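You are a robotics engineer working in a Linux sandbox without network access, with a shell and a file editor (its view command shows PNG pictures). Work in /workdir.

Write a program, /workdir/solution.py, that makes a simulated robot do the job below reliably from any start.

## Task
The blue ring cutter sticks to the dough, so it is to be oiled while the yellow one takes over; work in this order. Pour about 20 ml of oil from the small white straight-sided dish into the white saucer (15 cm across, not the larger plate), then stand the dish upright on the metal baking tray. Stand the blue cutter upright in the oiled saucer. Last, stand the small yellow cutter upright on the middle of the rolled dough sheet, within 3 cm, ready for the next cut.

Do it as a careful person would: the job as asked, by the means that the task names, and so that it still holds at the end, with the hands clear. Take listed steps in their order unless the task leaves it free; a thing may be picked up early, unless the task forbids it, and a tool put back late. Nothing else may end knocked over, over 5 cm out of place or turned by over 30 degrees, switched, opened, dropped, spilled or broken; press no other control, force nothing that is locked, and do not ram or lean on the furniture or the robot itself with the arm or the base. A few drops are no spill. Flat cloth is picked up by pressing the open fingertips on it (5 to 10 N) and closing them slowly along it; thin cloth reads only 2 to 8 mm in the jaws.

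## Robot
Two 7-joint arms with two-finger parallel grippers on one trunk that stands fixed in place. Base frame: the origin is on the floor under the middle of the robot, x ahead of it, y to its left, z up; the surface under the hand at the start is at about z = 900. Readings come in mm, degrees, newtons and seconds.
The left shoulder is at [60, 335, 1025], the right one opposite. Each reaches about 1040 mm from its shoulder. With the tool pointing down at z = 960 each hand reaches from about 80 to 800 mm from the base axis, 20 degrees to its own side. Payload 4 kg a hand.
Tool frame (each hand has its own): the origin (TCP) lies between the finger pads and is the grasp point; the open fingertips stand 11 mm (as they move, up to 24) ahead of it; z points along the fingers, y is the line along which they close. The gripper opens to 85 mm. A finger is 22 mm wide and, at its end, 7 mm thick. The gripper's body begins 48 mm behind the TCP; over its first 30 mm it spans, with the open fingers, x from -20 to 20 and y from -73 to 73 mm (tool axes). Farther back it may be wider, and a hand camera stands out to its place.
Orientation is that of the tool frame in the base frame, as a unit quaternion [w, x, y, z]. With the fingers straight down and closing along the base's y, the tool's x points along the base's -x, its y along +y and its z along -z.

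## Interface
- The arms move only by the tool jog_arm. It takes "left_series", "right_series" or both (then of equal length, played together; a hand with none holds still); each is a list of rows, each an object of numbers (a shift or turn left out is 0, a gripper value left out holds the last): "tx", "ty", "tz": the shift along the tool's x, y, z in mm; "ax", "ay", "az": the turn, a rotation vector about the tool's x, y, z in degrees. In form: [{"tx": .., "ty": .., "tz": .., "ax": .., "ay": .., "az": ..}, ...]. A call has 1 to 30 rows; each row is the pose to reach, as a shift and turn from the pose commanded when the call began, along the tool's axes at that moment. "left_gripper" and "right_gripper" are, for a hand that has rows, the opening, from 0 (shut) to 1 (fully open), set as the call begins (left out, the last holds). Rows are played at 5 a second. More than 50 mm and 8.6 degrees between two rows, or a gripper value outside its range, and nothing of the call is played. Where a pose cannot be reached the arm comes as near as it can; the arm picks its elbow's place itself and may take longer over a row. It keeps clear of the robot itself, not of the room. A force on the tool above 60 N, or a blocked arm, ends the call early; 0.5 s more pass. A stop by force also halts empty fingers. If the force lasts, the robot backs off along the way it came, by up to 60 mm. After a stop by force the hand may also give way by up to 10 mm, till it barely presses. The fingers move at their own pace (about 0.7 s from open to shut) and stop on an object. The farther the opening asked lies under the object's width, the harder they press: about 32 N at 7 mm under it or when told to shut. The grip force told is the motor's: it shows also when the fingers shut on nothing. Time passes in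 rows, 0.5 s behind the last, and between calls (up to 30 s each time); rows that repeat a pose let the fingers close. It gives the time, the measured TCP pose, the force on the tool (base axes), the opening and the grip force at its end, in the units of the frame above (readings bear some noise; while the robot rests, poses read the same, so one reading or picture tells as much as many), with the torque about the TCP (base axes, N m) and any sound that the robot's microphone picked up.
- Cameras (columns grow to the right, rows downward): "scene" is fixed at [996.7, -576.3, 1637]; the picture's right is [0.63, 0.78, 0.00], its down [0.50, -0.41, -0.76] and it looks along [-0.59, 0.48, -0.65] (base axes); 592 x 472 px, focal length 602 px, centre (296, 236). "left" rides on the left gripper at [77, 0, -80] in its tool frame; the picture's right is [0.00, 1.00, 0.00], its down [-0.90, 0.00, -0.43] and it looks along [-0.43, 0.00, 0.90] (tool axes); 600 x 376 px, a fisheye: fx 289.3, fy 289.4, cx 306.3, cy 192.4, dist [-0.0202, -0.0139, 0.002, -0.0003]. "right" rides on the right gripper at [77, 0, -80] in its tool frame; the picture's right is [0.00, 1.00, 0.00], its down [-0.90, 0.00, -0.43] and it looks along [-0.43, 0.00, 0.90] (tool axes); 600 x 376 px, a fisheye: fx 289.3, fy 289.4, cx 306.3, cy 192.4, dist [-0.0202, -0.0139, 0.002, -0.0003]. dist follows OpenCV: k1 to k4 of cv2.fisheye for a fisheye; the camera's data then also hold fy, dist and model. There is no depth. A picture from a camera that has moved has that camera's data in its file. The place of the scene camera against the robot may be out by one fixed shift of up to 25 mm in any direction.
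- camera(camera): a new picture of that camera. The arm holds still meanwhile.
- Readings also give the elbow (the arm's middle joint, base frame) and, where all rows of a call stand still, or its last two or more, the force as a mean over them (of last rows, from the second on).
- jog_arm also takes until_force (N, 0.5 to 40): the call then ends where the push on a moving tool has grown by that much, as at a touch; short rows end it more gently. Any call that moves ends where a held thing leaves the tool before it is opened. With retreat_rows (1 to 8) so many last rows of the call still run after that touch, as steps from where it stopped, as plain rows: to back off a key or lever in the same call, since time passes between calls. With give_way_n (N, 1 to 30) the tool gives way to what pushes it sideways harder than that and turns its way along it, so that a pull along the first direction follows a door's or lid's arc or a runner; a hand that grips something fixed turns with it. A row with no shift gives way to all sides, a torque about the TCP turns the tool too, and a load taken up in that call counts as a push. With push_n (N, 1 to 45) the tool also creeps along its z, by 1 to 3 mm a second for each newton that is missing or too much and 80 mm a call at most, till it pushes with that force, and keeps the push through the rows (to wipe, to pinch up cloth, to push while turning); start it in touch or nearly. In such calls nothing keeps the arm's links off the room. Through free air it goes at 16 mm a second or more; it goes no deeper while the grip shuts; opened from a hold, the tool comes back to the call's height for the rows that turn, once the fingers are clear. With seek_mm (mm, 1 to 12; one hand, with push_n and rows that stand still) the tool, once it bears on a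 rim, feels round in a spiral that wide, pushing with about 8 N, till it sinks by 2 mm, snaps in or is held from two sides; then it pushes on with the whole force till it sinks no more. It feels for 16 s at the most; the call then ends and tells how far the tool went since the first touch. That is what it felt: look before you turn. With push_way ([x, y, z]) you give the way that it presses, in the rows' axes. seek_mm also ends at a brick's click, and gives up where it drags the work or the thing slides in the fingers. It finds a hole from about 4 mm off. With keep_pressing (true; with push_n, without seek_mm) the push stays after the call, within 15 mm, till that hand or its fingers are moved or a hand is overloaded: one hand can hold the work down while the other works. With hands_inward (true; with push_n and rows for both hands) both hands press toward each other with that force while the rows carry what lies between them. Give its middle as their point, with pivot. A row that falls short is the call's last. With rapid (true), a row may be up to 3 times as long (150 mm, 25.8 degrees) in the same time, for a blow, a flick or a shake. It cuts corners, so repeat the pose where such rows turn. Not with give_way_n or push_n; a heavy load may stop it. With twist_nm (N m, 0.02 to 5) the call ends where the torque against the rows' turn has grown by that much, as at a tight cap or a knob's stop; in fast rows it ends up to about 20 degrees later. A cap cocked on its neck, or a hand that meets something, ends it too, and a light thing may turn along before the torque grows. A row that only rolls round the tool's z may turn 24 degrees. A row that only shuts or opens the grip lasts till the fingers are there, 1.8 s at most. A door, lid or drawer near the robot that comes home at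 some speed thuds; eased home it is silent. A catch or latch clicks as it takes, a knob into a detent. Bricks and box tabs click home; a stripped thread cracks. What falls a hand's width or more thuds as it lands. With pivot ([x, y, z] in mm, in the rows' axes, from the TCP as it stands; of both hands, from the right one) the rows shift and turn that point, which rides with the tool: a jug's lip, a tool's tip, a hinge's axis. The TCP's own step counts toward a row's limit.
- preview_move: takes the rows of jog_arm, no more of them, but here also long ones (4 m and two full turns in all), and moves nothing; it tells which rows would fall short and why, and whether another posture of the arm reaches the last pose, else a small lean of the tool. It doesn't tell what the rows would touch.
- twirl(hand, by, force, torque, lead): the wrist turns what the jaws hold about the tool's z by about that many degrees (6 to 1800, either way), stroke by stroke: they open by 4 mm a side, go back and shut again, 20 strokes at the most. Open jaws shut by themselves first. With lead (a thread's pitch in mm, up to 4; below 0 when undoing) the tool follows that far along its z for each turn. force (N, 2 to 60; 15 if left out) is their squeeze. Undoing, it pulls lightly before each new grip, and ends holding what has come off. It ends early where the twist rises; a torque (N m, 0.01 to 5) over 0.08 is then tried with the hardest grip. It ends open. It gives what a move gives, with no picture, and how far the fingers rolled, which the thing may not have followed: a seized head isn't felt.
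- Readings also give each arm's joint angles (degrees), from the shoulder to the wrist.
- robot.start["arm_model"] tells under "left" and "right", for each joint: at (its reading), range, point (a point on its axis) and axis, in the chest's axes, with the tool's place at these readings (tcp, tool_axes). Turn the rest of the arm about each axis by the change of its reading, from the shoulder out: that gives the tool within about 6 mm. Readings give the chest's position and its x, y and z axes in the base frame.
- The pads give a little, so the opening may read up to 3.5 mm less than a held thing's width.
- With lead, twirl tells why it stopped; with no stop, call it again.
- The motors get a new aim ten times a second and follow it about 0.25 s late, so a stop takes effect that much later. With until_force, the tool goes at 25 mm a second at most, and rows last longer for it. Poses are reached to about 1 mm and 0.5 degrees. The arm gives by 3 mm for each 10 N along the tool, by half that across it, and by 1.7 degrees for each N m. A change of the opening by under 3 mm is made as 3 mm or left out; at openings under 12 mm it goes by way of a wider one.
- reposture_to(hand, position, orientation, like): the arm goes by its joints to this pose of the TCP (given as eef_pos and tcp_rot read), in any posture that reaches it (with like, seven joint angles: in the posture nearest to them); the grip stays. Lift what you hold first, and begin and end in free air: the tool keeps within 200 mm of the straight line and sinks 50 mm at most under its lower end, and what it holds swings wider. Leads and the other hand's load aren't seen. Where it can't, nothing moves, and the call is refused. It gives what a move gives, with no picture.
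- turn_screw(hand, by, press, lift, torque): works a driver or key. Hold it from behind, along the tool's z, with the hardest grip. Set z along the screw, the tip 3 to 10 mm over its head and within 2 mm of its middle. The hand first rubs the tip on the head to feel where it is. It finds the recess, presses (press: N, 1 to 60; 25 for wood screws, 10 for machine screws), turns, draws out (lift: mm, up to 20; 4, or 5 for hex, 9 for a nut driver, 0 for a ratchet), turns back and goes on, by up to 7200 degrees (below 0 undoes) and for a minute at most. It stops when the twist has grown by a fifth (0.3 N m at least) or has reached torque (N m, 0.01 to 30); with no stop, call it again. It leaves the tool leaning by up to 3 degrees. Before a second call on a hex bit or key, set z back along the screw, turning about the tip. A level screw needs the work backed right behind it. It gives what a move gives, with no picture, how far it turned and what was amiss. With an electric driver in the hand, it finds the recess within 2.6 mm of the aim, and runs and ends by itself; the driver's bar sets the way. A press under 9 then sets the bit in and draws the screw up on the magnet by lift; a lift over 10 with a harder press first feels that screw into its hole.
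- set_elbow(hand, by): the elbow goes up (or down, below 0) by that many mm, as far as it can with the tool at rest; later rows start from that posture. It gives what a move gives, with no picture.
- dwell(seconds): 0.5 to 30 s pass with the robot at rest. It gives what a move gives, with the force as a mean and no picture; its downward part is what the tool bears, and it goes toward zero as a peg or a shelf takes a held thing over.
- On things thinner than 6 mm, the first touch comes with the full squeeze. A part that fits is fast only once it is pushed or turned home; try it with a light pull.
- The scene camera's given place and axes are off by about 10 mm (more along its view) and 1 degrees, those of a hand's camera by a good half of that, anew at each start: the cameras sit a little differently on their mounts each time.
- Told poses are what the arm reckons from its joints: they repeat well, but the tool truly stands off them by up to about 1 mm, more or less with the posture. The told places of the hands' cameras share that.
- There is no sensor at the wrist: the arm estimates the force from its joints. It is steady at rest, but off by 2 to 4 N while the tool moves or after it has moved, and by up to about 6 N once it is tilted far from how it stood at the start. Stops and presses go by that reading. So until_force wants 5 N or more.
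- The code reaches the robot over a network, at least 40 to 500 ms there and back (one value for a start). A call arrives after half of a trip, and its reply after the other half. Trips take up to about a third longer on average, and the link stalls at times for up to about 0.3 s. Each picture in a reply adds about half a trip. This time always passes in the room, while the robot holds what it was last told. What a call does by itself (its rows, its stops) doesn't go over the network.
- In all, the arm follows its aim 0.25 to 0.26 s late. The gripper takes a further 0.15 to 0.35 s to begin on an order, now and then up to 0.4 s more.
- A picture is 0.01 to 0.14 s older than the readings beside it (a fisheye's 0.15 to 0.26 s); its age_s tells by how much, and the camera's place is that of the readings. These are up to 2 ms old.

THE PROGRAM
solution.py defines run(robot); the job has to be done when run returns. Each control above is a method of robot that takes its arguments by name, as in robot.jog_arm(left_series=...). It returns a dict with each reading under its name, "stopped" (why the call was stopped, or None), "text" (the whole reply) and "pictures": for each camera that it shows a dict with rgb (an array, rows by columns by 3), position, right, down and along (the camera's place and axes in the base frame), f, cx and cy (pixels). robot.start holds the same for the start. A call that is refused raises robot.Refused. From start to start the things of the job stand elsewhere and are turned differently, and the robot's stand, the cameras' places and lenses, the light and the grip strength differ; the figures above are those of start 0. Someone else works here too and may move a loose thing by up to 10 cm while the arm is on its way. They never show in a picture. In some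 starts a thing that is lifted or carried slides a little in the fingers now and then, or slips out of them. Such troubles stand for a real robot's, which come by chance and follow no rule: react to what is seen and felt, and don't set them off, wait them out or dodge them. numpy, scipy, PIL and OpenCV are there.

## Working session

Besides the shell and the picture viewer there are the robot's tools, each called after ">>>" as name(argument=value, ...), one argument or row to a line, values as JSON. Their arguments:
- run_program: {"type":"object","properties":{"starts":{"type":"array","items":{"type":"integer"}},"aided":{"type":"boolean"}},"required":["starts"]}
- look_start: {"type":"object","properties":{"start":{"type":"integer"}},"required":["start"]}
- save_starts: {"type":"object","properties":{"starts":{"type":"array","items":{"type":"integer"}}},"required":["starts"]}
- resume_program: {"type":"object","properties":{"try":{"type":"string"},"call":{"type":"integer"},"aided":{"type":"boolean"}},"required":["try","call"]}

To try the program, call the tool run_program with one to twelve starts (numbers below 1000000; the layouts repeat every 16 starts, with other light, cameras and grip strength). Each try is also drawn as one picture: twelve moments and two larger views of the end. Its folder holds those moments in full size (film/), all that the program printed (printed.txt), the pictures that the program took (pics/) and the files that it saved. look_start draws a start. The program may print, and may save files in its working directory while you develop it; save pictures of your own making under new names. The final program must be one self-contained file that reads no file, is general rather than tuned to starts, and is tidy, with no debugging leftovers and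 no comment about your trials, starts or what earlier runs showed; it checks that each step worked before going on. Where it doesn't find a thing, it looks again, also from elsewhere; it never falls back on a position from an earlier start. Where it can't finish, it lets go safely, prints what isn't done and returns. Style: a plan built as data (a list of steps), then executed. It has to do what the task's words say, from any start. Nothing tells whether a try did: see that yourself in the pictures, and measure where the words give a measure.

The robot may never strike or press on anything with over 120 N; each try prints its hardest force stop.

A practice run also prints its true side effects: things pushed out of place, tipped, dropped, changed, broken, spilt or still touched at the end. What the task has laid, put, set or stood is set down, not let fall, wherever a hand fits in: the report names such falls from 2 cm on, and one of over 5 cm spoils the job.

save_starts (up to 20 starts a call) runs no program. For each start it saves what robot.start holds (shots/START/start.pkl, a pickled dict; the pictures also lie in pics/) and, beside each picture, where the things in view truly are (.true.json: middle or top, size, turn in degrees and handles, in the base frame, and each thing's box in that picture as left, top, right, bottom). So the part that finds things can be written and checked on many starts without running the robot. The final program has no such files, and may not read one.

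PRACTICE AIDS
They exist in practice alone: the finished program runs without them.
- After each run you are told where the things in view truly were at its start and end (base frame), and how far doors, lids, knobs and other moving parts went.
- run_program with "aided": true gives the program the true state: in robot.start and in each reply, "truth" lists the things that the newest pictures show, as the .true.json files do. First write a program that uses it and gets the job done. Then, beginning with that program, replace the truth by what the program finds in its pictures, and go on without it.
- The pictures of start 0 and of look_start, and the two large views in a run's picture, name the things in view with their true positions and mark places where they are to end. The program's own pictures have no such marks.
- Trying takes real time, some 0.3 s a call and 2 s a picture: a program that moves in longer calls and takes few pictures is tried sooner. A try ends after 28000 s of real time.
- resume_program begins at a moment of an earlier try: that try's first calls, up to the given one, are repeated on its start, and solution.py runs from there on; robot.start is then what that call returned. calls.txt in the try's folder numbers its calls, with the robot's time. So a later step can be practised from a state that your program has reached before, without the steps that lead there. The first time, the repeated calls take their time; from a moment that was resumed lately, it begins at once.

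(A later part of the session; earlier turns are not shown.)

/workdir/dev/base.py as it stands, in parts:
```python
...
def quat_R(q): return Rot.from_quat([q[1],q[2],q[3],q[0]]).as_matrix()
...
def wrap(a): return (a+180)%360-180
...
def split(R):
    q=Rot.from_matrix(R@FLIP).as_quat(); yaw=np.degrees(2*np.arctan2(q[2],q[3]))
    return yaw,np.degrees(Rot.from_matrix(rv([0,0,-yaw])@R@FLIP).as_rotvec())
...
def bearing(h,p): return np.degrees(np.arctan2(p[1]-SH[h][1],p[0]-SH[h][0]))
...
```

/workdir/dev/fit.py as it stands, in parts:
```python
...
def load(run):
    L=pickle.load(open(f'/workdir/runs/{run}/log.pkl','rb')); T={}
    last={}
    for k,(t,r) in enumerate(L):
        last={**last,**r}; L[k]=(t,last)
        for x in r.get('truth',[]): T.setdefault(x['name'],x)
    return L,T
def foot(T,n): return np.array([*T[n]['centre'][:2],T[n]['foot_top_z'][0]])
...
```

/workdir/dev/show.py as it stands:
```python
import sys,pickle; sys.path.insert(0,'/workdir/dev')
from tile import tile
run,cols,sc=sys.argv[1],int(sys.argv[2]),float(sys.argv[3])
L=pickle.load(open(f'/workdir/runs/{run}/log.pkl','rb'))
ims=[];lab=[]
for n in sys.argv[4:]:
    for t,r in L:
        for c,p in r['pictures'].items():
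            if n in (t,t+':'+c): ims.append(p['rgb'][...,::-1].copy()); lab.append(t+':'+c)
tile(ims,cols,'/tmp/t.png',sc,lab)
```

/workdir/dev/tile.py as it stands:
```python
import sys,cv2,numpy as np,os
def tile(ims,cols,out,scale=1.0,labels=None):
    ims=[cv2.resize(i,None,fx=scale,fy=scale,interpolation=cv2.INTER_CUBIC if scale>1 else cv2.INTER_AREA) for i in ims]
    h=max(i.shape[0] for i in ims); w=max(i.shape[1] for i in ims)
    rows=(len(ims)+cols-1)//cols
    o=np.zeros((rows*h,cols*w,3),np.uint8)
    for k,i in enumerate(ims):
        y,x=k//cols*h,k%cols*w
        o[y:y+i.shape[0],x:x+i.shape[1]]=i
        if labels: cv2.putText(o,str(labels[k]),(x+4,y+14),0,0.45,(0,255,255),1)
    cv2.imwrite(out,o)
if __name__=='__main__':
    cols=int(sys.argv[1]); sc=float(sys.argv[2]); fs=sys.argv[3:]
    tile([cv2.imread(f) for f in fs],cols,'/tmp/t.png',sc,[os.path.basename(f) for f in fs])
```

>>> run_program(
  starts=[5],
  aided=true,
)

```text
start 5: the program ran to its end; ended at 100 s after 60 calls; force stops 0; side effects: spilled 15 ml or g; spilled 8 ml, which were soaked up; something was spilt; picture: runs/008_start5/film.png
truly, at the start (base frame, mm): oil dish middle [420.0, 0.0, 923.0], turned -90.0 degrees; saucer middle [421.0, -134.0, 910.0], turned 90.0 degrees; baking tray middle [405.0, 270.0, 909.0], turned -90.0 degrees; round dough cutter middle [652.0, -132.0, 925.0], turned -83.0 degrees; small dough cutter middle [457.0, -393.0, 917.0], turned -97.0 degrees; dough sheet middle [739.0, -166.0, 904.0]; dough scrap middle [602.0, -245.0, 904.0]; dough round middle [624.0, -204.0, 906.0]; dough round middle [634.0, -264.0, 905.0]
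truly, at the end (base frame, mm): oil dish middle [420.0, -1.0, 923.0], turned -94.0 degrees; saucer middle [421.0, -134.0, 910.0], turned 90.0 degrees; baking tray middle [405.0, 270.0, 909.0], turned -90.0 degrees; round dough cutter middle [652.0, -132.0, 925.0], turned -83.0 degrees; small dough cutter middle [457.0, -393.0, 917.0], turned -97.0 degrees; dough sheet middle [739.0, -166.0, 904.0]; dough round middle [624.0, -204.0, 906.0]; dough scrap middle [602.0, -245.0, 904.0]; dough round middle [634.0, -264.0, 905.0]; silicone baking mat middle [800.0, -150.0, 900.0], its own corners [[549.0, 200.0, 900.0], [548.0, -500.0, 900.0], [1051.0, -500.0, 900.0], [1052.0, 200.0, 900.0]], 99% lying open; large dough cutter middle [610.0, -750.0, 917.0], turned -40.0 degrees; rolling pin middle [780.0, 290.0, 928.0], turned 2.0 degrees
truly, parts that move: top left chest drawer slides from 0 (shut) to 475 (open) mm: 0 at the start, 0 to 0 on the way, 0 at the end
pour yaw -70 29.075354071619316
[459.2, 13.7, 974.7] [421.0, -2.0, 954.0] 0
STOP stopped in row 10 (left hand): the force on the tool changed by as much as was asked; the commanded pose now lies on the row's line, as far along as the tool got
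left go [458.5  14.  935.4] err [ 0.9 -0.8 11. ] 0.18 q [37.4, 33.3, 1.7, 79.3, -4.2, 69.7, 35.4] model [ 81.  68. -35.] t 96.8
```

```bash
cd /workdir/dev; python3 - <<'E'
import pickle,numpy as np
exec(open('base.py').read())
s=pickle.load(open('../shots/0/start.pkl','rb'))
print(s.keys()); m=s['arm_model']
for h in m:
    if isinstance(m[h],dict):
        for k,v in m[h].items():
            if isinstance(v,list) and isinstance(v[0],dict):
                for j in v: print(h,j)
            else: print(h,k,v)
L=pickle.load(open('../runs/006_start2/log.pkl','rb'))
last=None
for t,r in L:
    if t=='jog':
        q=r['right_joint angles']
        if last is None or np.abs(np.array(q)-last).max()>3:
            p=np.array(r['right_eef_pos']); y,ti=split(quat_R(r['right_tcp_rot']))
            print(np.round(p),'b',round(bearing('right',p)),'yaw',round(wrap(y)),np.round(ti[:2]),np.round(q),np.round(r['right_elbow']))
        last=np.array(q)
E
```

```text
dict_keys(['stopped', 'text', 'clock', 'left_eef_pos', 'left_tcp_rot', 'left_ft_force', 'left_wrist_torque', 'left_opening', 'left_grasp_force', 'left_joint angles', 'left_elbow', 'right_eef_pos', 'right_tcp_rot', 'right_ft_force', 'right_wrist_torque', 'right_opening', 'right_grasp_force', 'right_joint angles', 'right_elbow', 'chest position', 'chest axes', 'pictures', 'arm_model'])
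left at [4.67, 17.09, -30.93, 73.22, 8.71, 92.04, 145.84]
left range [[-175.0, 175.0], [-126.0, 126.0], [-175.0, 175.0], [2.0, 145.0], [-175.0, 175.0], [-117.0, 117.0], [-175.0, 175.0]]
left point [[60.0, 330.0, -128.4], [60.4, 335.4, 0.0], [122.6, 336.7, 201.1], [180.6, 326.5, 403.2], [349.4, 204.3, 411.3], [436.9, 144.7, 415.0], [436.7, 144.7, 247.5]]
left axis [[0.0, 0.0, -1.0], [0.0813, 0.9967, 0.0], [0.2928, -0.0239, 0.9559], [0.5595, 0.815, -0.151], [0.8269, -0.5613, 0.0346], [0.5616, 0.8274, 0.0002], [-0.0007, 0.0007, -1.0]]
left slides [False, False, False, False, False, False, False]
left tcp [436.6, 144.8, 105.5]
left tool_axes [[-1.0, 0.0001, 0.0007], [0.0001, 1.0, 0.0007], [-0.0007, 0.0007, -1.0]]
right at [31.43, 2.28, 1.06, 74.28, -0.07, 103.38, 149.55]
right range [[-175.0, 175.0], [-126.0, 126.0], [-175.0, 175.0], [2.0, 145.0], [-175.0, 175.0], [-117.0, 117.0], [-175.0, 175.0]]
right point [[60.0, -330.0, -128.4], [62.8, -334.6, 0.0], [73.3, -335.7, 210.2], [77.2, -325.8, 420.4], [248.8, -217.8, 468.9], [337.6, -165.5, 493.5], [337.6, -165.2, 326.1]]
right axis [[0.0, 0.0, 1.0], [-0.5214, 0.8533, 0.0], [-0.0339, -0.0207, -0.9992], [-0.5056, 0.8628, -0.0007], [-0.839, -0.4919, -0.2325], [-0.5058, 0.8626, 0.0004], [-0.0008, -0.0009, 1.0]]
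right slides [False, False, False, False, False, False, False]
right tcp [337.8, -165.1, 184.0]
right tool_axes [[-1.0, 0.0012, -0.0008], [0.0012, 1.0, 0.0009], [0.0008, 0.0009, -1.0]]
[ 405. -217. 1131.] b 18 yaw 180 [0. 0.] [-35.  18. -73.  82.  17.  92. 143.] [ 157. -410. 1426.]
[ 405. -217. 1131.] b 18 yaw 108 [-0.  0.] [-25.  12. -54.  82.  10.  90.  80.] [ 132. -372. 1437.]
[ 331. -561. 1179.] b -40 yaw -40 [ -0. -10.] [-59.  -1. -18.  84.  -0.  87.   1.] [  52. -327. 1446.]
[ 359. -137. 1040.] b 33 yaw -89 [-0.  0.] [ -11.   14.  -54.   98.   11.   74. -134.] [ 151. -356. 1435.]
[ 322. -127. 1033.] b 38 yaw -28 [  0. -15.] [ -9.   8. -67. 108.  24.  70. -94.] [ 110. -348. 1442.]
[ 304. -182. 1023.] b 31 yaw 31 [  0. -25.] [  9. -19. -14. 131. -12.  44.  16.] [ -79. -357. 1421.]
[ 361. -192. 1033.] b 25 yaw 91 [  0. -15.] [ 18.   2.   8. 109. -16.  67.  87.] [  77. -330. 1445.]
[ 370. -153. 1040.] b 30 yaw 152 [0. 0.] [ 27.   8.  -4.  99.   1.  73. 121.] [ 114. -309. 1442.]
[ 348. -146. 1021.] b 33 yaw 172 [-0. 15.] [ 33.  -0. -10. 114.  14.  58. 122.] [  61. -336. 1446.]
[ 289.   58. 1017.] b 60 yaw -171 [ 0. 15.] [ 53.  17. -20.  95.  21.  64. 109.] [ 136. -238. 1428.]
[ 313.   45. 1006.] b 56 yaw 150 [-0.  0.] [ 46.  22. -14.  87.   6.  71.  89.] [ 173. -219. 1415.]
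[289.  12. 996.] b 56 yaw 89 [ -0. -15.] [ 43.  10.  -6. 108. -11.  51.  46.] [ 114. -287. 1440.]
[250.  35. 995.] b 63 yaw 30 [ -0. -15.] [ 67.  10.  -3. 108.  13.  52. -48.] [  92. -269. 1440.]
[ 268.   71. 1006.] b 63 yaw -30 [-0.  0.] [ 68.  22.   8.  87.  -3.  72. -90.] [ 123. -188. 1416.]
[ 291.   57. 1018.] b 59 yaw -70 [ 0. 15.] [  61.   15.   14.   96.  -19.   63. -110.] [ 119. -234. 1430.]
[ 309. -436. 1002.] b -23 yaw -143 [ 0. 15.] [  32.  -16.   59.  124.    0.   57. -117.] [ -29. -396. 1431.]
[ 305. -409.  990.] b -17 yaw -83 [-0. -0.] [ 54. -10.  64. 122.  11.  64. -78.] [  26. -392. 1440.]
[ 284. -456.  990.] b -29 yaw 37 [-0. -0.] [ 80. -45.  62. 122.  39.  84.   6.] [  18. -623. 1324.]
[ 309. -442. 1003.] b -24 yaw 97 [ 0. 15.] [102. -48.  58. 124.  49.  99.  40.] [ 134. -628. 1312.]
[ 580. -130.  994.] b 21 yaw 65 [  0. -20.] [150. -54.  93.  86.  50.  70.  10.] [ 357. -485. 1280.]
[ 544. -109.  984.] b 25 yaw 25 [  0. -30.] [152. -32. 108. 110.  58.  41. -48.] [ 257. -418. 1386.]
[552. -68. 993.] b 28 yaw -16 [  0. -20.] [175. -48. 102.  86.  67.  84. -92.] [ 368. -343. 1311.]
[ 552.  -68. 1020.] b 28 yaw -15 [  0. -20.] [175. -47.  99.  83.  66.  88. -90.] [ 364. -343. 1316.]
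[ 579. -154. 1110.] b 19 yaw 19 [ -0. -35.] [143. -47.  73.  97.  72.  75. -52.] [ 307. -503. 1318.]
[ 547. -164. 1085.] b 19 yaw 19 [ -0. -45.] [133. -46.  68. 116.  83.  65. -68.] [ 273. -542. 1319.]
[ 328. -559. 1180.] b -40 yaw -41 [ -0. -10.] [ 73. -36.  59.  86.  40. 104. -45.] [  -2. -565. 1368.]
```

```bash
cd /workdir; python3 - <<'E'
import pickle
L=pickle.load(open('runs/006_start0/log.pkl','rb')); print([t for t,r in L if '|' in t])
E
python3 dev/show.py 006_start0 3 1.0 'round dough cutter|right|0' 'round dough cutter|right|1' 'round dough cutter|right|2' 'small dough cutter|right|0' 'small dough cutter|right|1' 'small dough cutter|right|2' 'dough sheet|right|0' 'dough sheet|right|1' 'baking tray|left|0'
```

```text
['saucer|left|0', 'saucer|left|1', 'saucer|left|2', 'saucer|left|3', 'saucer|left|4', 'saucer|left|5', 'oil dish|left|0', 'oil dish|left|1', 'oil dish|left|2', 'oil dish|left|3', 'oil dish|left|4', 'oil dish|left|5', 'baking tray|left|0', 'saucer|right|0', 'saucer|right|1', 'saucer|right|2', 'saucer|right|3', 'saucer|right|4', 'saucer|right|5', 'oil dish|right|0', 'oil dish|right|1', 'oil dish|right|2', 'oil dish|right|3', 'oil dish|right|4', 'oil dish|right|5', 'small dough cutter|right|0', 'small dough cutter|right|1', 'small dough cutter|right|2', 'small dough cutter|right|3', 'small dough cutter|right|4', 'round dough cutter|right|0', 'round dough cutter|right|1', 'round dough cutter|right|2', 'dough sheet|right|0', 'dough sheet|right|1']
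```

View /tmp/t.png

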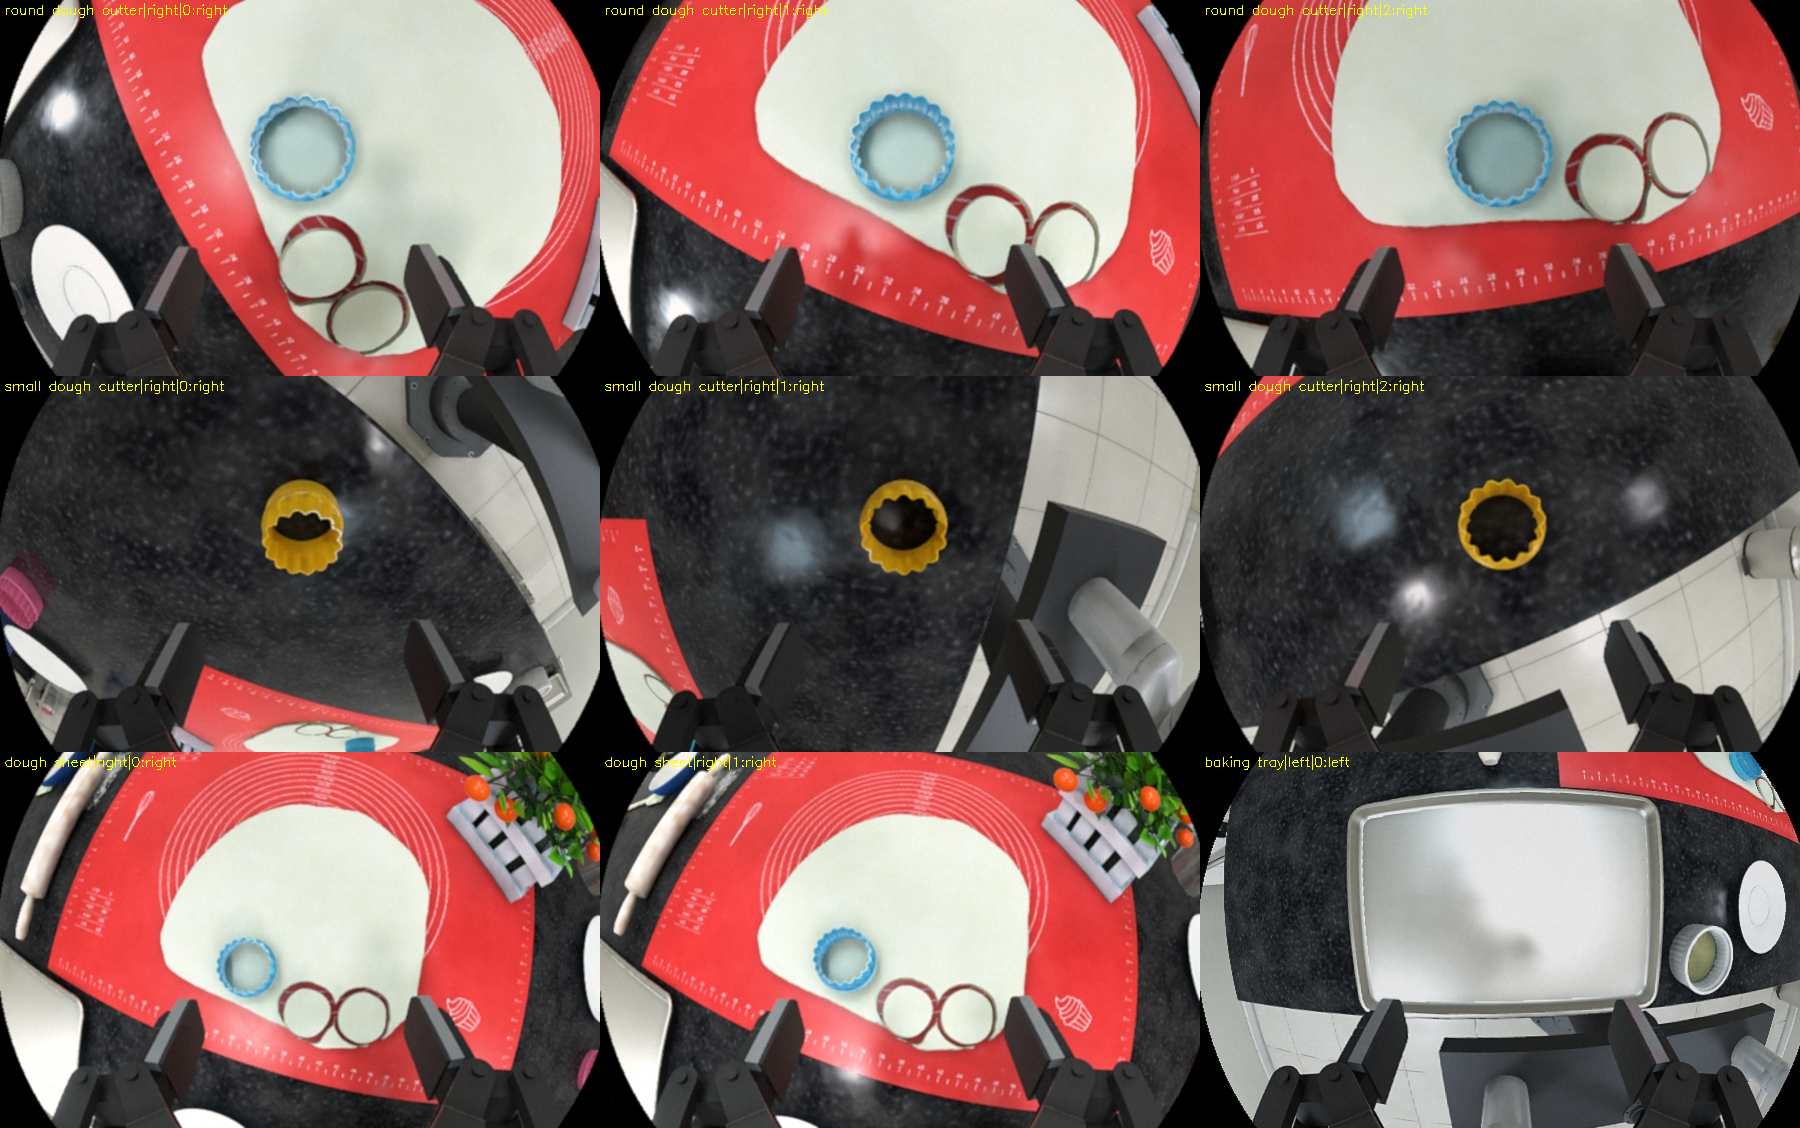

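```bash
mkdir -p /workdir/src; cd /workdir/src; cat > a_base.py <<'E'
"""Oil a saucer from a dish, then stand the dish and two dough cutters in their places.

Lengths are in mm, angles in degrees, volumes in ml, and places in the robot's base frame.
A hand's frame is its tool frame with y and z reversed, so that z is up when the fingers
point down; its x is the camera's side. A thing's frame lies in the middle of its foot.
"""
import copy
import itertools
from dataclasses import dataclass

import cv2
import numpy as np
from scipy.ndimage import gaussian_filter1d, map_coordinates, maximum_filter
from scipy.optimize import brentq
from scipy.spatial.transform import Rotation


class Trouble(Exception):
    """An action did not work out; it may be tried again."""


# ------------------------------------------------------------------------------ geometry

UP = np.array([0.0, 0.0, 1.0])
FLIP = np.diag([1.0, -1.0, -1.0])


def turn(x=0.0, y=0.0, z=0.0):
    """The matrix of a rotation vector."""
    return Rotation.from_rotvec(np.radians([x, y, z])).as_matrix()


def turn_vector(matrix):
    return np.degrees(Rotation.from_matrix(matrix).as_rotvec())


def wrap(angle):
    return (angle + 180) % 360 - 180


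def unit(vectors):
    return vectors / np.maximum(np.linalg.norm(vectors, axis=-1, keepdims=True), 1e-9)


def apart(a, b):
    """The distance of two places, seen from above."""
    return float(np.hypot(a[0] - b[0], a[1] - b[1]))


def circles(rings, count):
    """Points round the z axis on each (radius, height) ring."""
    a = np.arange(count) * 2 * np.pi / count
    return np.array([np.c_[r * np.cos(a), r * np.sin(a), np.full(count, z)] for r, z in rings])


class Pose:
    """A place p with axes R."""

    def __init__(self, p=(0, 0, 0), R=np.eye(3)):
        self.p, self.R = np.array(p, float), R

    def __matmul__(self, other):
        return Pose(self.place(other.p), self.R @ other.R)

    def place(self, points):
        return np.asarray(points, float) @ self.R.T + self.p

    def local(self, points):
        return (np.asarray(points, float) - self.p) @ self.R

    def inverse(self):
        return Pose(self.local([0, 0, 0]), self.R.T)

    def at_height(self, z):
        return Pose([*self.p[:2], z], self.R)

    def gap_to(self, other):
        """The distance and the angle to another pose."""
        return np.linalg.norm(other.p - self.p), np.linalg.norm(turn_vector(self.R.T @ other.R))

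    @property
    def tilt(self):
        return float(np.degrees(np.arccos(np.clip(self.R[2, 2], -1, 1))))

    @property
    def yaw(self):
        R = self.R
        return float(np.degrees(np.arctan2(R[1, 0] - R[0, 1], R[0, 0] + R[1, 1])))


def aimed(p, yaw, lean=0.0, roll=0.0):
    """A pose whose x heads along yaw; lean swings the fingers toward the camera's side."""
    return Pose(p, turn(z=yaw) @ turn(x=roll) @ turn(y=-lean))


# -------------------------------------------------------------------------------- things

TABLE = 900.0
WORKSPACE = np.array([580.0, -50.0]), 750.0     # middle and half width of the area searched


@dataclass(frozen=True)
class Round:
    """A round thing, told by (radius, height) rings."""
    name: str
    colour: str
    outline: tuple
    roughness: float        # how far the real outline strays from the rings
    mouth: tuple = ()       # inner edge of the rim

    @property
    def radius(self):
        return max(r for r, _ in self.outline)

    @property
    def height(self):
        return max(z for _, z in self.outline)


@dataclass(frozen=True)
class Flat:
    """A flat thing that others are stood on."""
    name: str
    top: float              # height of the face that bears them


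SAUCER = Round("saucer", "white", ((74.8, 19.3),), 0.4)
DISH = Round("oil dish", "white", ((45.0, 44.8), (43.0, 2.0)), 0.6, ((40.55, 45.0),))
BLUE = Round("blue cutter", "blue", ((27.9, 33.4), (29.9, 17.0), (28.0, 0.5)), 1.2)
YELLOW = Round("yellow cutter", "yellow", ((20.6, 33.3), (23.3, 17.0), (21.0, 0.5)), 1.2)
TRAY = Flat("baking tray", 4.0)
DOUGH = Flat("dough sheet", 8.0)

SAUCER_FLOOR = 6.5
TRAY_HALF, TRAY_RIM = np.array([195.0, 135.0]), 18.0
E
cat > b_vision.py <<'E'


# -------------------------------------------------------------------------------- vision

class View:
    """A picture with its camera. Pixels hidden by the hand or its load read as NaN."""

    def __init__(self, picture):
        self.rgb = np.array(picture["rgb"], np.float32)
        axes = np.array([picture["right"], picture["down"], picture["along"]], float).T
        self.told = self.pose = Pose(picture["position"], Rotation.from_matrix(axes).as_matrix())
        self.focal = np.array([picture["f"], picture.get("fy", picture["f"])], float)
        self.centre = np.array([picture["cx"], picture["cy"]], float)
        self.fisheye = picture["dist"] if picture.get("model") == "fisheye" else None
        if self.fisheye is not None:
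            rows, columns = np.indices(self.rgb.shape[:2])
            off_axis = np.hypot(columns - self.centre[0], rows - self.centre[1]) / self.focal[0]
            self.rgb[off_axis > 1.0] = np.nan

    def remounted(self, mount):
        """The same picture with the camera shifted and turned on its mount."""
        view = copy.copy(self)
        view.pose = self.told @ Pose(mount[:3], turn(*mount[3:]))
        return view

    def project(self, points):
        q = self.pose.local(points)
        if self.fisheye is None:
            return q[..., :2] / np.maximum(q[..., 2:], 1.0) * self.focal + self.centre
        angle = np.minimum(np.arctan2(np.hypot(q[..., :1], q[..., 1:2]), q[..., 2:]), 1.6)
        bent = angle * np.polyval([*self.fisheye[::-1], 1.0], angle * angle)
        return unit(q[..., :2]) * bent * self.focal + self.centre

    def hiding(self, *bodies):
        """The same picture without what these convex bodies cover."""
        cover = np.zeros(self.rgb.shape[:2], np.uint8)
        for points in bodies:
            pixels = self.project(np.reshape(points, (-1, 3))).round().astype(np.int32)
            cv2.fillConvexPoly(cover, cv2.convexHull(pixels), 1)
        view = copy.copy(self)
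        view.rgb = self.rgb.copy()
        view.rgb[cv2.dilate(cover, np.ones((5, 5), np.uint8)) > 0] = np.nan
        return view

    def tint(self, colour):
        """How strongly each pixel shows a colour."""
        r, g, b = np.moveaxis(self.rgb, 2, 0)
        if colour == "blue":
            return np.maximum(np.minimum(g, b) - r, 0)
        if colour == "yellow":
            return np.maximum(np.minimum(r, g) - b, 0)
        return np.minimum(np.minimum(r, g), b)

    def sample(self, image, points):
        """The image's values where a grid of points shows."""
        pixels = np.clip(self.project(points), -9, 9999).astype(np.float32)
        return cv2.remap(image, pixels[..., 0], pixels[..., 1], cv2.INTER_LINEAR,
                         borderMode=cv2.BORDER_CONSTANT, borderValue=(np.nan,) * 4)


def level_grid(middle, half, z, step):
    """Points on a level square, rows along x and columns along y."""
    ticks = np.arange(-(half // step), half // step + 1) * step
    x, y = np.meshgrid(middle[0] + ticks, middle[1] + ticks, indexing="ij")
    return np.dstack([x, y, np.full_like(x, z, float)])


def slopes(view, image, grid):
    """Toward where the image grows on a grid, as vectors of nearly unit length at edges."""
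    plan = cv2.GaussianBlur(view.sample(image, grid), (5, 5), 0.9)
    slope = np.nan_to_num(np.dstack(np.gradient(plan)))
    return slope / (np.linalg.norm(slope, axis=2, keepdims=True) + 4.0)


def outline_match(slope, points, inward, step):
    """For each grid point, how well the slopes follow an outline laid round it."""
    cells = np.round(points[:, :2] / step).astype(int)
    size = np.abs(cells).max()
    kernel = np.zeros((2 * size + 1, 2 * size + 1, 2), np.float32)
    np.add.at(kernel, tuple((cells + size).T), inward[:, :2] / len(points))
    return sum(cv2.filter2D(slope[..., k], -1, kernel[..., k], borderType=cv2.BORDER_CONSTANT)
               for k in (0, 1))


def trace(view, image, rings, pose, window, falling):
    """Look for edges across the silhouette of some rings, up to window mm off.

    falling is 1 where the image falls outward and -1 where it falls inward. Gives the
    rings' points, the edges' pixels, the normals and the edges' strengths (0 for none).
    """
    points = circles(rings, 96)
    pixels = view.project(pose.place(points))
    tangents = np.roll(pixels, -1, 1) - np.roll(pixels, 1, 1)
    normals = unit(tangents[..., ::-1] * [1, -1])
    outward = ((pixels - pixels.mean(1, keepdims=True)) * normals).sum((1, 2), keepdims=True)
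    points, pixels = points.reshape(-1, 3), pixels.reshape(-1, 2)
    normals = (normals * np.sign(outward)).reshape(-1, 2)
    outermost = (pixels @ normals.T).max(0) - (pixels * normals).sum(1) < 0.05
    points, pixels, normals = points[outermost], pixels[outermost], normals[outermost] * falling

    reach = max(2.5, window * pixels_per_mm(view, pose))
    offsets = np.arange(-reach, reach + 0.01, 0.25)
    across = pixels[:, None] + offsets[:, None] * normals[:, None]
    values = map_coordinates(image, [across[..., 1], across[..., 0]], order=1, cval=np.nan)
    seen = np.isfinite(values).all(1)
    fall = -4 * gaussian_filter1d(values[seen], 3, axis=1, order=1, mode="nearest")
    best = (fall * (1 - 0.5 * (offsets / reach) ** 2)).argmax(1)
    strength = fall[np.arange(len(best)), best] * (best > 1) * (best < len(offsets) - 2)
    edges = pixels[seen] + offsets[best, None] * normals[seen]
    return points[seen], edges, normals[seen], np.maximum(strength, 0)


def pixels_per_mm(view, pose):
    return view.focal[0] / np.linalg.norm(pose.place([0, 0, 25]) - view.pose.p)


@dataclass
class Fit:
    pose: Pose
    support: float          # share of the visible outline that has an edge on it
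    mount: np.ndarray


def fit(views, thing, guess, spread, windows=(5, 3, 2), mount_spread=(0,) * 6):
    """Move a thing, and the camera on its mount, till the thing's outline lies on edges.

    spread tells how far the guess may be off: along its x, y and z, and about its x and y.
    """
    scale = np.array([*spread, *mount_spread], float)
    free = np.flatnonzero(scale)
    images = [view.tint(thing.colour) for view in views]
    middle = Pose([0, 0, 0.6 * thing.height])
    parts = [(rings, falling) for rings, falling in ((thing.outline, 1), (thing.mouth, -1)) if rings]

    def state(x):
        pose = guess @ middle @ Pose(x[:3], turn(*x[3:5])) @ middle.inverse()
        return pose, [view.remounted(x[5:]) for view in views] if scale[5:].any() else views

    def misses(x, traces):
        pose, cameras = state(x)
        return np.concatenate([((cameras[k].project(pose.place(points)) - edges) * normals).sum(1)
                               for k, points, edges, normals, _ in traces])

    x = np.zeros(11)
    for window in windows:
        pose, cameras = state(x)
        traces = [(k, *trace(cameras[k], images[k], rings, pose, window, falling))
                  for k in range(len(views)) for rings, falling in parts]
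        strength = np.concatenate([t[4] for t in traces])
        slack = 0.4 + pixels_per_mm(cameras[0], pose) * max(thing.roughness, window / 5)
        for _ in range(4):
            miss = misses(x, traces)
            weight = np.clip(strength / 12, 0, 1) ** 2 / (1 + (miss / slack) ** 2) ** 2 / slack ** 2
            rates = np.array([misses(x + 1e-4 * scale * (np.arange(11) == k), traces) - miss
                              for k in free]) / 1e-4
            x[free] -= scale[free] * np.linalg.solve((rates * weight) @ rates.T + np.eye(len(free)),
                                                     (rates * weight) @ miss + x[free] / scale[free])
    hits = (np.abs(misses(x, traces)) < 1.3 * slack) & (strength > 4)
    return Fit(state(x)[0], hits.sum() / max(len(hits), 40 * len(parts) * len(views)), x[5:])


def has_colour(view, thing, pose):
    """Whether a cutter's wall shows its colour, or the dish's inside shows none of a cutter's."""
    if thing.colour == "white":
        return True
    wall = pose.place(circles([(thing.radius - 3, z) for z in (10, 17, 24)], 36))
    rgb = view.sample(view.rgb, wall).reshape(-1, 3)
    rgb = rgb[np.isfinite(rgb).all(1)]
    return len(rgb) > 20 and cutter_coloured(rgb[None], thing).mean() > 0.6


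def cutter_coloured(rgb, thing):
    hue, saturation, value = np.moveaxis(cv2.cvtColor(np.nan_to_num(rgb), cv2.COLOR_RGB2HSV), 2, 0)
    low, high, vivid = {"blue": (180, 215, 0.3), "yellow": (28, 60, 0.5)}[thing.colour]
    return (hue > low) & (hue < high) & (saturation > vivid) & (value > 30)


def find_round(view, thing, near, reach, z, spread):
    """The best fit of a standing thing within reach of a place, or None."""
    step = 2.0
    image = view.tint(thing.colour)
    match = 0
    parts = [(thing.outline[0], 1), (thing.outline[-1], 1)] + [(ring, -1) for ring in thing.mouth]
    for (radius, height), falling in parts:
        grid = level_grid(near, reach + thing.radius, z + height, step)
        ring = circles([(radius, 0)], 180)[0]
        match = match + outline_match(slopes(view, image, grid), ring, -falling * unit(ring), step)
    peaks = (match == maximum_filter(match, 9)) & (np.hypot(*(grid[..., :2] - near[:2]).T).T < reach)
    spots = grid[peaks][np.argsort(-match[peaks])[:6]]
    fits = [fit([view], thing, Pose([*spot[:2], z]), spread) for spot in spots]
    fits = [f for f in fits if f.support > 0.6 and has_colour(view, thing, f.pose)]
    return max(fits, key=lambda f: f.support, default=None)


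def find_tray(view, near, reach):
    """The tray's pose, x along its length, with how well its rim matched."""
    step = 4.0
    grid = level_grid(near, reach + 240, TABLE + TRAY_RIM, step)
    white = view.tint("white")
    slope = slopes(view, 60 * np.log(cv2.GaussianBlur(white, (3, 3), 0) + 25), grid)
    points, inward = [], []
    for axis, side in itertools.product((0, 1), (-1, 1)):
        normal, along = np.eye(3)[axis] * side, np.eye(3)[1 - axis]
        run = np.arange(20 - TRAY_HALF[1 - axis], TRAY_HALF[1 - axis] - 20, 2.0)
        points += [normal * TRAY_HALF[axis] + along * s for s in run]
        inward += [-normal] * len(run)
    distance = np.hypot(*(grid[..., :2] - near[:2]).T).T
    penalty = np.where(distance < reach, 0.03 * distance / reach, 9.0)
    best = (-1.0, None)
    for yaw in range(0, 180, 2):
        R = turn(z=yaw)
        match = outline_match(slope, np.array(points) @ R.T, np.array(inward) @ R.T, step) - penalty
        cell = np.unravel_index(match.argmax(), match.shape)
        if match[cell] > best[0]:
            best = (float(match[cell]), Pose([*grid[cell][:2], TABLE], R))
    return best


def find_dough(view, near, reach):
    """The middle and the outline of the pale sheet on the red mat, and the share of it in view."""
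    step = 2.0
    grid = level_grid(near, reach + 200, TABLE + DOUGH.top, step)
    rgb = view.sample(view.rgb, grid)
    r, g, b = np.moveaxis(np.nan_to_num(rgb), 2, 0)
    red = (r > 70) & (g < 0.72 * r) & (b < 0.8 * r)
    pale = (g > 90) & (g > 0.85 * r) & (b > 0.62 * g) & (r > 0.7 * g)

    def disc(size):
        return cv2.getStructuringElement(cv2.MORPH_ELLIPSE, (size, size))

    mask = cv2.morphologyEx(pale.astype(np.uint8), cv2.MORPH_OPEN, disc(5))
    mask = cv2.morphologyEx(mask, cv2.MORPH_CLOSE, disc(7))
    best = None
    for contour in cv2.findContours(mask, cv2.RETR_EXTERNAL, cv2.CHAIN_APPROX_SIMPLE)[0]:
        if not 15000 < cv2.contourArea(contour) * step ** 2 < 90000:
            continue
        hull = cv2.convexHull(contour)
        sheet = cv2.fillConvexPoly(np.zeros_like(mask), hull, 1)
        border = cv2.dilate(sheet, disc(13)) > cv2.dilate(sheet, disc(5))
        on_mat = float(red[border].mean())
        if on_mat > 0.3 and (best is None or on_mat > best[0]):
            best = (on_mat, Pose([*grid[sheet > 0].mean(0)[:2], TABLE]))
    return best
E
cat > ../dev/t_scene.py <<'E'
import sys,pickle,json,time
exec(open('/workdir/src/a_base.py').read()+open('/workdir/src/b_vision.py').read())
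import glob,os
NAMES={SAUCER:'saucer',DISH:'oil dish',BLUE:'round dough cutter',YELLOW:'small dough cutter',TRAY:'baking tray',DOUGH:'dough sheet'}
for s in (list(map(int,sys.argv[1:])) or sorted(map(int,os.listdir('/workdir/shots')))):
    st=pickle.load(open(f'/workdir/shots/{s}/start.pkl','rb')); T={}
    for x in json.load(open(f'/workdir/shots/{s}/pics/000_scene.true.json'))['things']: T.setdefault(x['name'],x)
    v=View(st['pictures']['scene']); o=[]; t0=time.time()
    for th in (SAUCER,DISH,BLUE,YELLOW):
        f=find_round(v,th,*WORKSPACE,TABLE+4,(10,10,15,0,0))
        o.append('%s %s'%(th.name[:4],'NONE' if f is None else '%.2f %s'%(f.support,np.round(f.pose.p-[*T[NAMES[th]]['centre'][:2],T[NAMES[th]]['foot_top_z'][0]]).astype(int))))
    sc,p=find_tray(v,*WORKSPACE); o.append('tray %.2f %s %d'%(sc,np.round(p.p-T['baking tray']['centre'])[:2].astype(int),wrap(2*(p.yaw-T['baking tray']['yaw']))/2))
    d=find_dough(v,*WORKSPACE); o.append('dough NONE' if d is None else 'dough %.2f %s'%(d[0],np.round(d[1].p-T['dough sheet']['centre'])[:2].astype(int)))
    print(s,' | '.join(o),'%.1fs'%(time.time()-t0))
E
python3 ../dev/t_scene.py
```

```text
0 sauc 1.00 [ 2 12 29] | oil  0.89 [ 1 14 28] | blue 1.00 [-1 16 17] | yell 1.00 [ 8 14 32] | tray 0.39 [-79 122] -90 | dough 0.71 [-35  37] 3.3s
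1 sauc 1.00 [-5  0 26] | oil  0.99 [-4  1 26] | blue 1.00 [-6 -3 23] | yell 1.00 [-11  -7  21] | tray 0.41 [-17 -18] 0 | dough 1.00 [-16 -31] 2.9s
2 sauc 1.00 [-1 -2 31] | oil  0.99 [ 1 -2 30] | blue 1.00 [ 0 -3 30] | yell 1.00 [-11  -8  21] | tray 0.65 [-16 -14] -1 | dough 0.99 [-16 -27] 3.3s
3 sauc 1.00 [-3 -7 15] | oil  1.00 [-4 -9 17] | blue 1.00 [-6 -4  9] | yell 1.00 [  5 -15  29] | tray 0.55 [-21  12] 0 | dough 0.68 [-25   7] 2.6s
4 sauc 1.00 [12 -1 26] | oil  1.00 [10 -4 22] | blue 1.00 [  9 -10  15] | yell 1.00 [  8 -13  17] | tray 0.72 [  4 -13] 0 | dough 1.00 [  0 -29] 3.3s
5 sauc 0.95 [ -4 -12  23] | oil  0.93 [ -5 -11  23] | blue 1.00 [ -5 -14  16] | yell 1.00 [ -4 -13  21] | tray 0.70 [-13 -32] 0 | dough 1.00 [-13 -33] 3.2s
6 sauc 1.00 [  9 -13  16] | oil  1.00 [  9 -14  15] | blue 1.00 [  8 -13  12] | yell 1.00 [ 19 -11  30] | tray 0.74 [ 1 -2] 0 | dough 0.67 [-35   7] 2.5s
7 sauc 1.00 [12  2 43] | oil  0.98 [10  1 43] | blue 1.00 [10  3 30] | yell 1.00 [15  3 44] | tray 0.64 [-9 16] 0 | dough 0.71 [-39  12] 3.2s
8 sauc 1.00 [-27  -2  14] | oil  1.00 [-24  -4  12] | blue 1.00 [-27  -5   9] | yell 1.00 [-34  -5  11] | tray 0.73 [-27 -13] -1 | dough 1.00 [-37 -21] 3.2s
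9 sauc 1.00 [-2  9 24] | oil  0.99 [ 0  7 25] | blue 1.00 [ 1  6 25] | yell 1.00 [ 0 13 29] | tray 0.45 [-25   8] -2 | dough 0.68 [-40   3] 2.9s
10 sauc 1.00 [ 2 11 22] | oil  0.98 [ 4  9 22] | blue 1.00 [ 2  9 17] | yell 1.00 [ 1 11 20] | tray 0.63 [-9  2] 0 | dough 0.99 [-12  -9] 3.0s
11 sauc 0.91 [  7 -21  -9] | oil  0.93 [  7 -18  -6] | blue 1.00 [ 9 -4  4] | yell 1.00 [18  3  3] | tray 0.68 [ 11 -14] 0 | dough 0.89 [ -1 -13] 3.4s
12 sauc NONE | oil  0.95 [-24  -9  38] | blue 1.00 [-13 -52  14] | yell 0.75 [-20 -54  14] | tray 0.76 [-13 -26] 0 | dough 1.00 [-13 -80] 3.0s
13 sauc 1.00 [16 12  4] | oil  0.99 [17 14  8] | blue 1.00 [18 21 11] | yell 1.00 [23 20 10] | tray 0.71 [ 7 12] 1 | dough 1.00 [8 8] 3.0s
14 sauc 1.00 [ 5 -7 32] | oil  1.00 [ 7 -6 32] | blue 1.00 [  5 -11  31] | yell 1.00 [11 -6 41] | tray 0.43 [ 7 14] -2 | dough 0.76 [-12  10] 3.5s
15 sauc 1.00 [ 7 10 29] | oil  1.00 [ 9 11 32] | blue 1.00 [ 7 10 24] | yell 1.00 [ 2 -1 19] | tray 0.66 [-19 -10] 0 | dough 1.00 [ -5 -14] 3.5s
```

>>> save_starts(
  starts=[16,17,18,19,20,21,22,23,24,25,26,27,28,29,30,31,32,33,34,35],
)

```text
shots/16: start.pkl, pics/000_scene.true.json, pics/000_right.true.json, pics/000_left.true.json
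shots/17: start.pkl, pics/000_scene.true.json, pics/000_right.true.json, pics/000_left.true.json
shots/18: start.pkl, pics/000_scene.true.json, pics/000_right.true.json, pics/000_left.true.json
shots/19: start.pkl, pics/000_scene.true.json, pics/000_right.true.json, pics/000_left.true.json
shots/20: start.pkl, pics/000_scene.true.json, pics/000_right.true.json, pics/000_left.true.json
shots/21: start.pkl, pics/000_scene.true.json, pics/000_right.true.json, pics/000_left.true.json
shots/22: start.pkl, pics/000_scene.true.json, pics/000_right.true.json, pics/000_left.true.json
shots/23: start.pkl, pics/000_scene.true.json, pics/000_right.true.json, pics/000_left.true.json
shots/24: start.pkl, pics/000_scene.true.json, pics/000_right.true.json, pics/000_left.true.json
shots/25: start.pkl, pics/000_scene.true.json, pics/000_right.true.json, pics/000_left.true.json
shots/26: start.pkl, pics/000_scene.true.json, pics/000_right.true.json, pics/000_left.true.json
shots/27: start.pkl, pics/000_scene.true.json, pics/000_right.true.json, pics/000_left.true.json
shots/28: start.pkl, pics/000_scene.true.json, pics/000_right.true.json, pics/000_left.true.json
shots/29: start.pkl, pics/000_scene.true.json, pics/000_right.true.json, pics/000_left.true.json
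shots/30: start.pkl, pics/000_scene.true.json, pics/000_right.true.json, pics/000_left.true.json
shots/31: start.pkl, pics/000_scene.true.json, pics/000_right.true.json, pics/000_left.true.json
shots/32: start.pkl, pics/000_scene.true.json, pics/000_right.true.json, pics/000_left.true.json
shots/33: start.pkl, pics/000_scene.true.json, pics/000_right.true.json, pics/000_left.true.json
shots/34: start.pkl, pics/000_scene.true.json, pics/000_right.true.json, pics/000_left.true.json
shots/35: start.pkl, pics/000_scene.true.json, pics/000_right.true.json, pics/000_left.true.json
```

```bash
cd /workdir/dev; cat > t_tray.py <<'E'
import sys,pickle,json,time
exec(open('/workdir/src/a_base.py').read()+open('/workdir/src/b_vision.py').read())
from tile import tile
ims=[]
for s in map(int,sys.argv[1:]):
    st=pickle.load(open(f'/workdir/shots/{s}/start.pkl','rb')); T={}
    for x in json.load(open(f'/workdir/shots/{s}/pics/000_scene.true.json'))['things']: T.setdefault(x['name'],x)
    v=View(st['pictures']['scene']); c=np.array(T['baking tray']['centre'])
    g=level_grid(c,300,918,1.3); im=np.nan_to_num(v.sample(v.rgb,g)).astype(np.uint8)[...,::-1].copy()
    sc,p=find_tray(v,*WORKSPACE)
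    q=p.place([[195,135,0],[-195,135,0],[-195,-135,0],[195,-135,0]]); cv2.polylines(im,[((q[:,:2]-g[0,0,:2])/1.3)[:,::-1].astype(np.int32)],True,(0,255,0))
    ims.append(im)
tile(ims,4,'/tmp/t.png')
E
python3 t_tray.py 0 1 9 14 3 12 6 7
```

```text
(no output)
```

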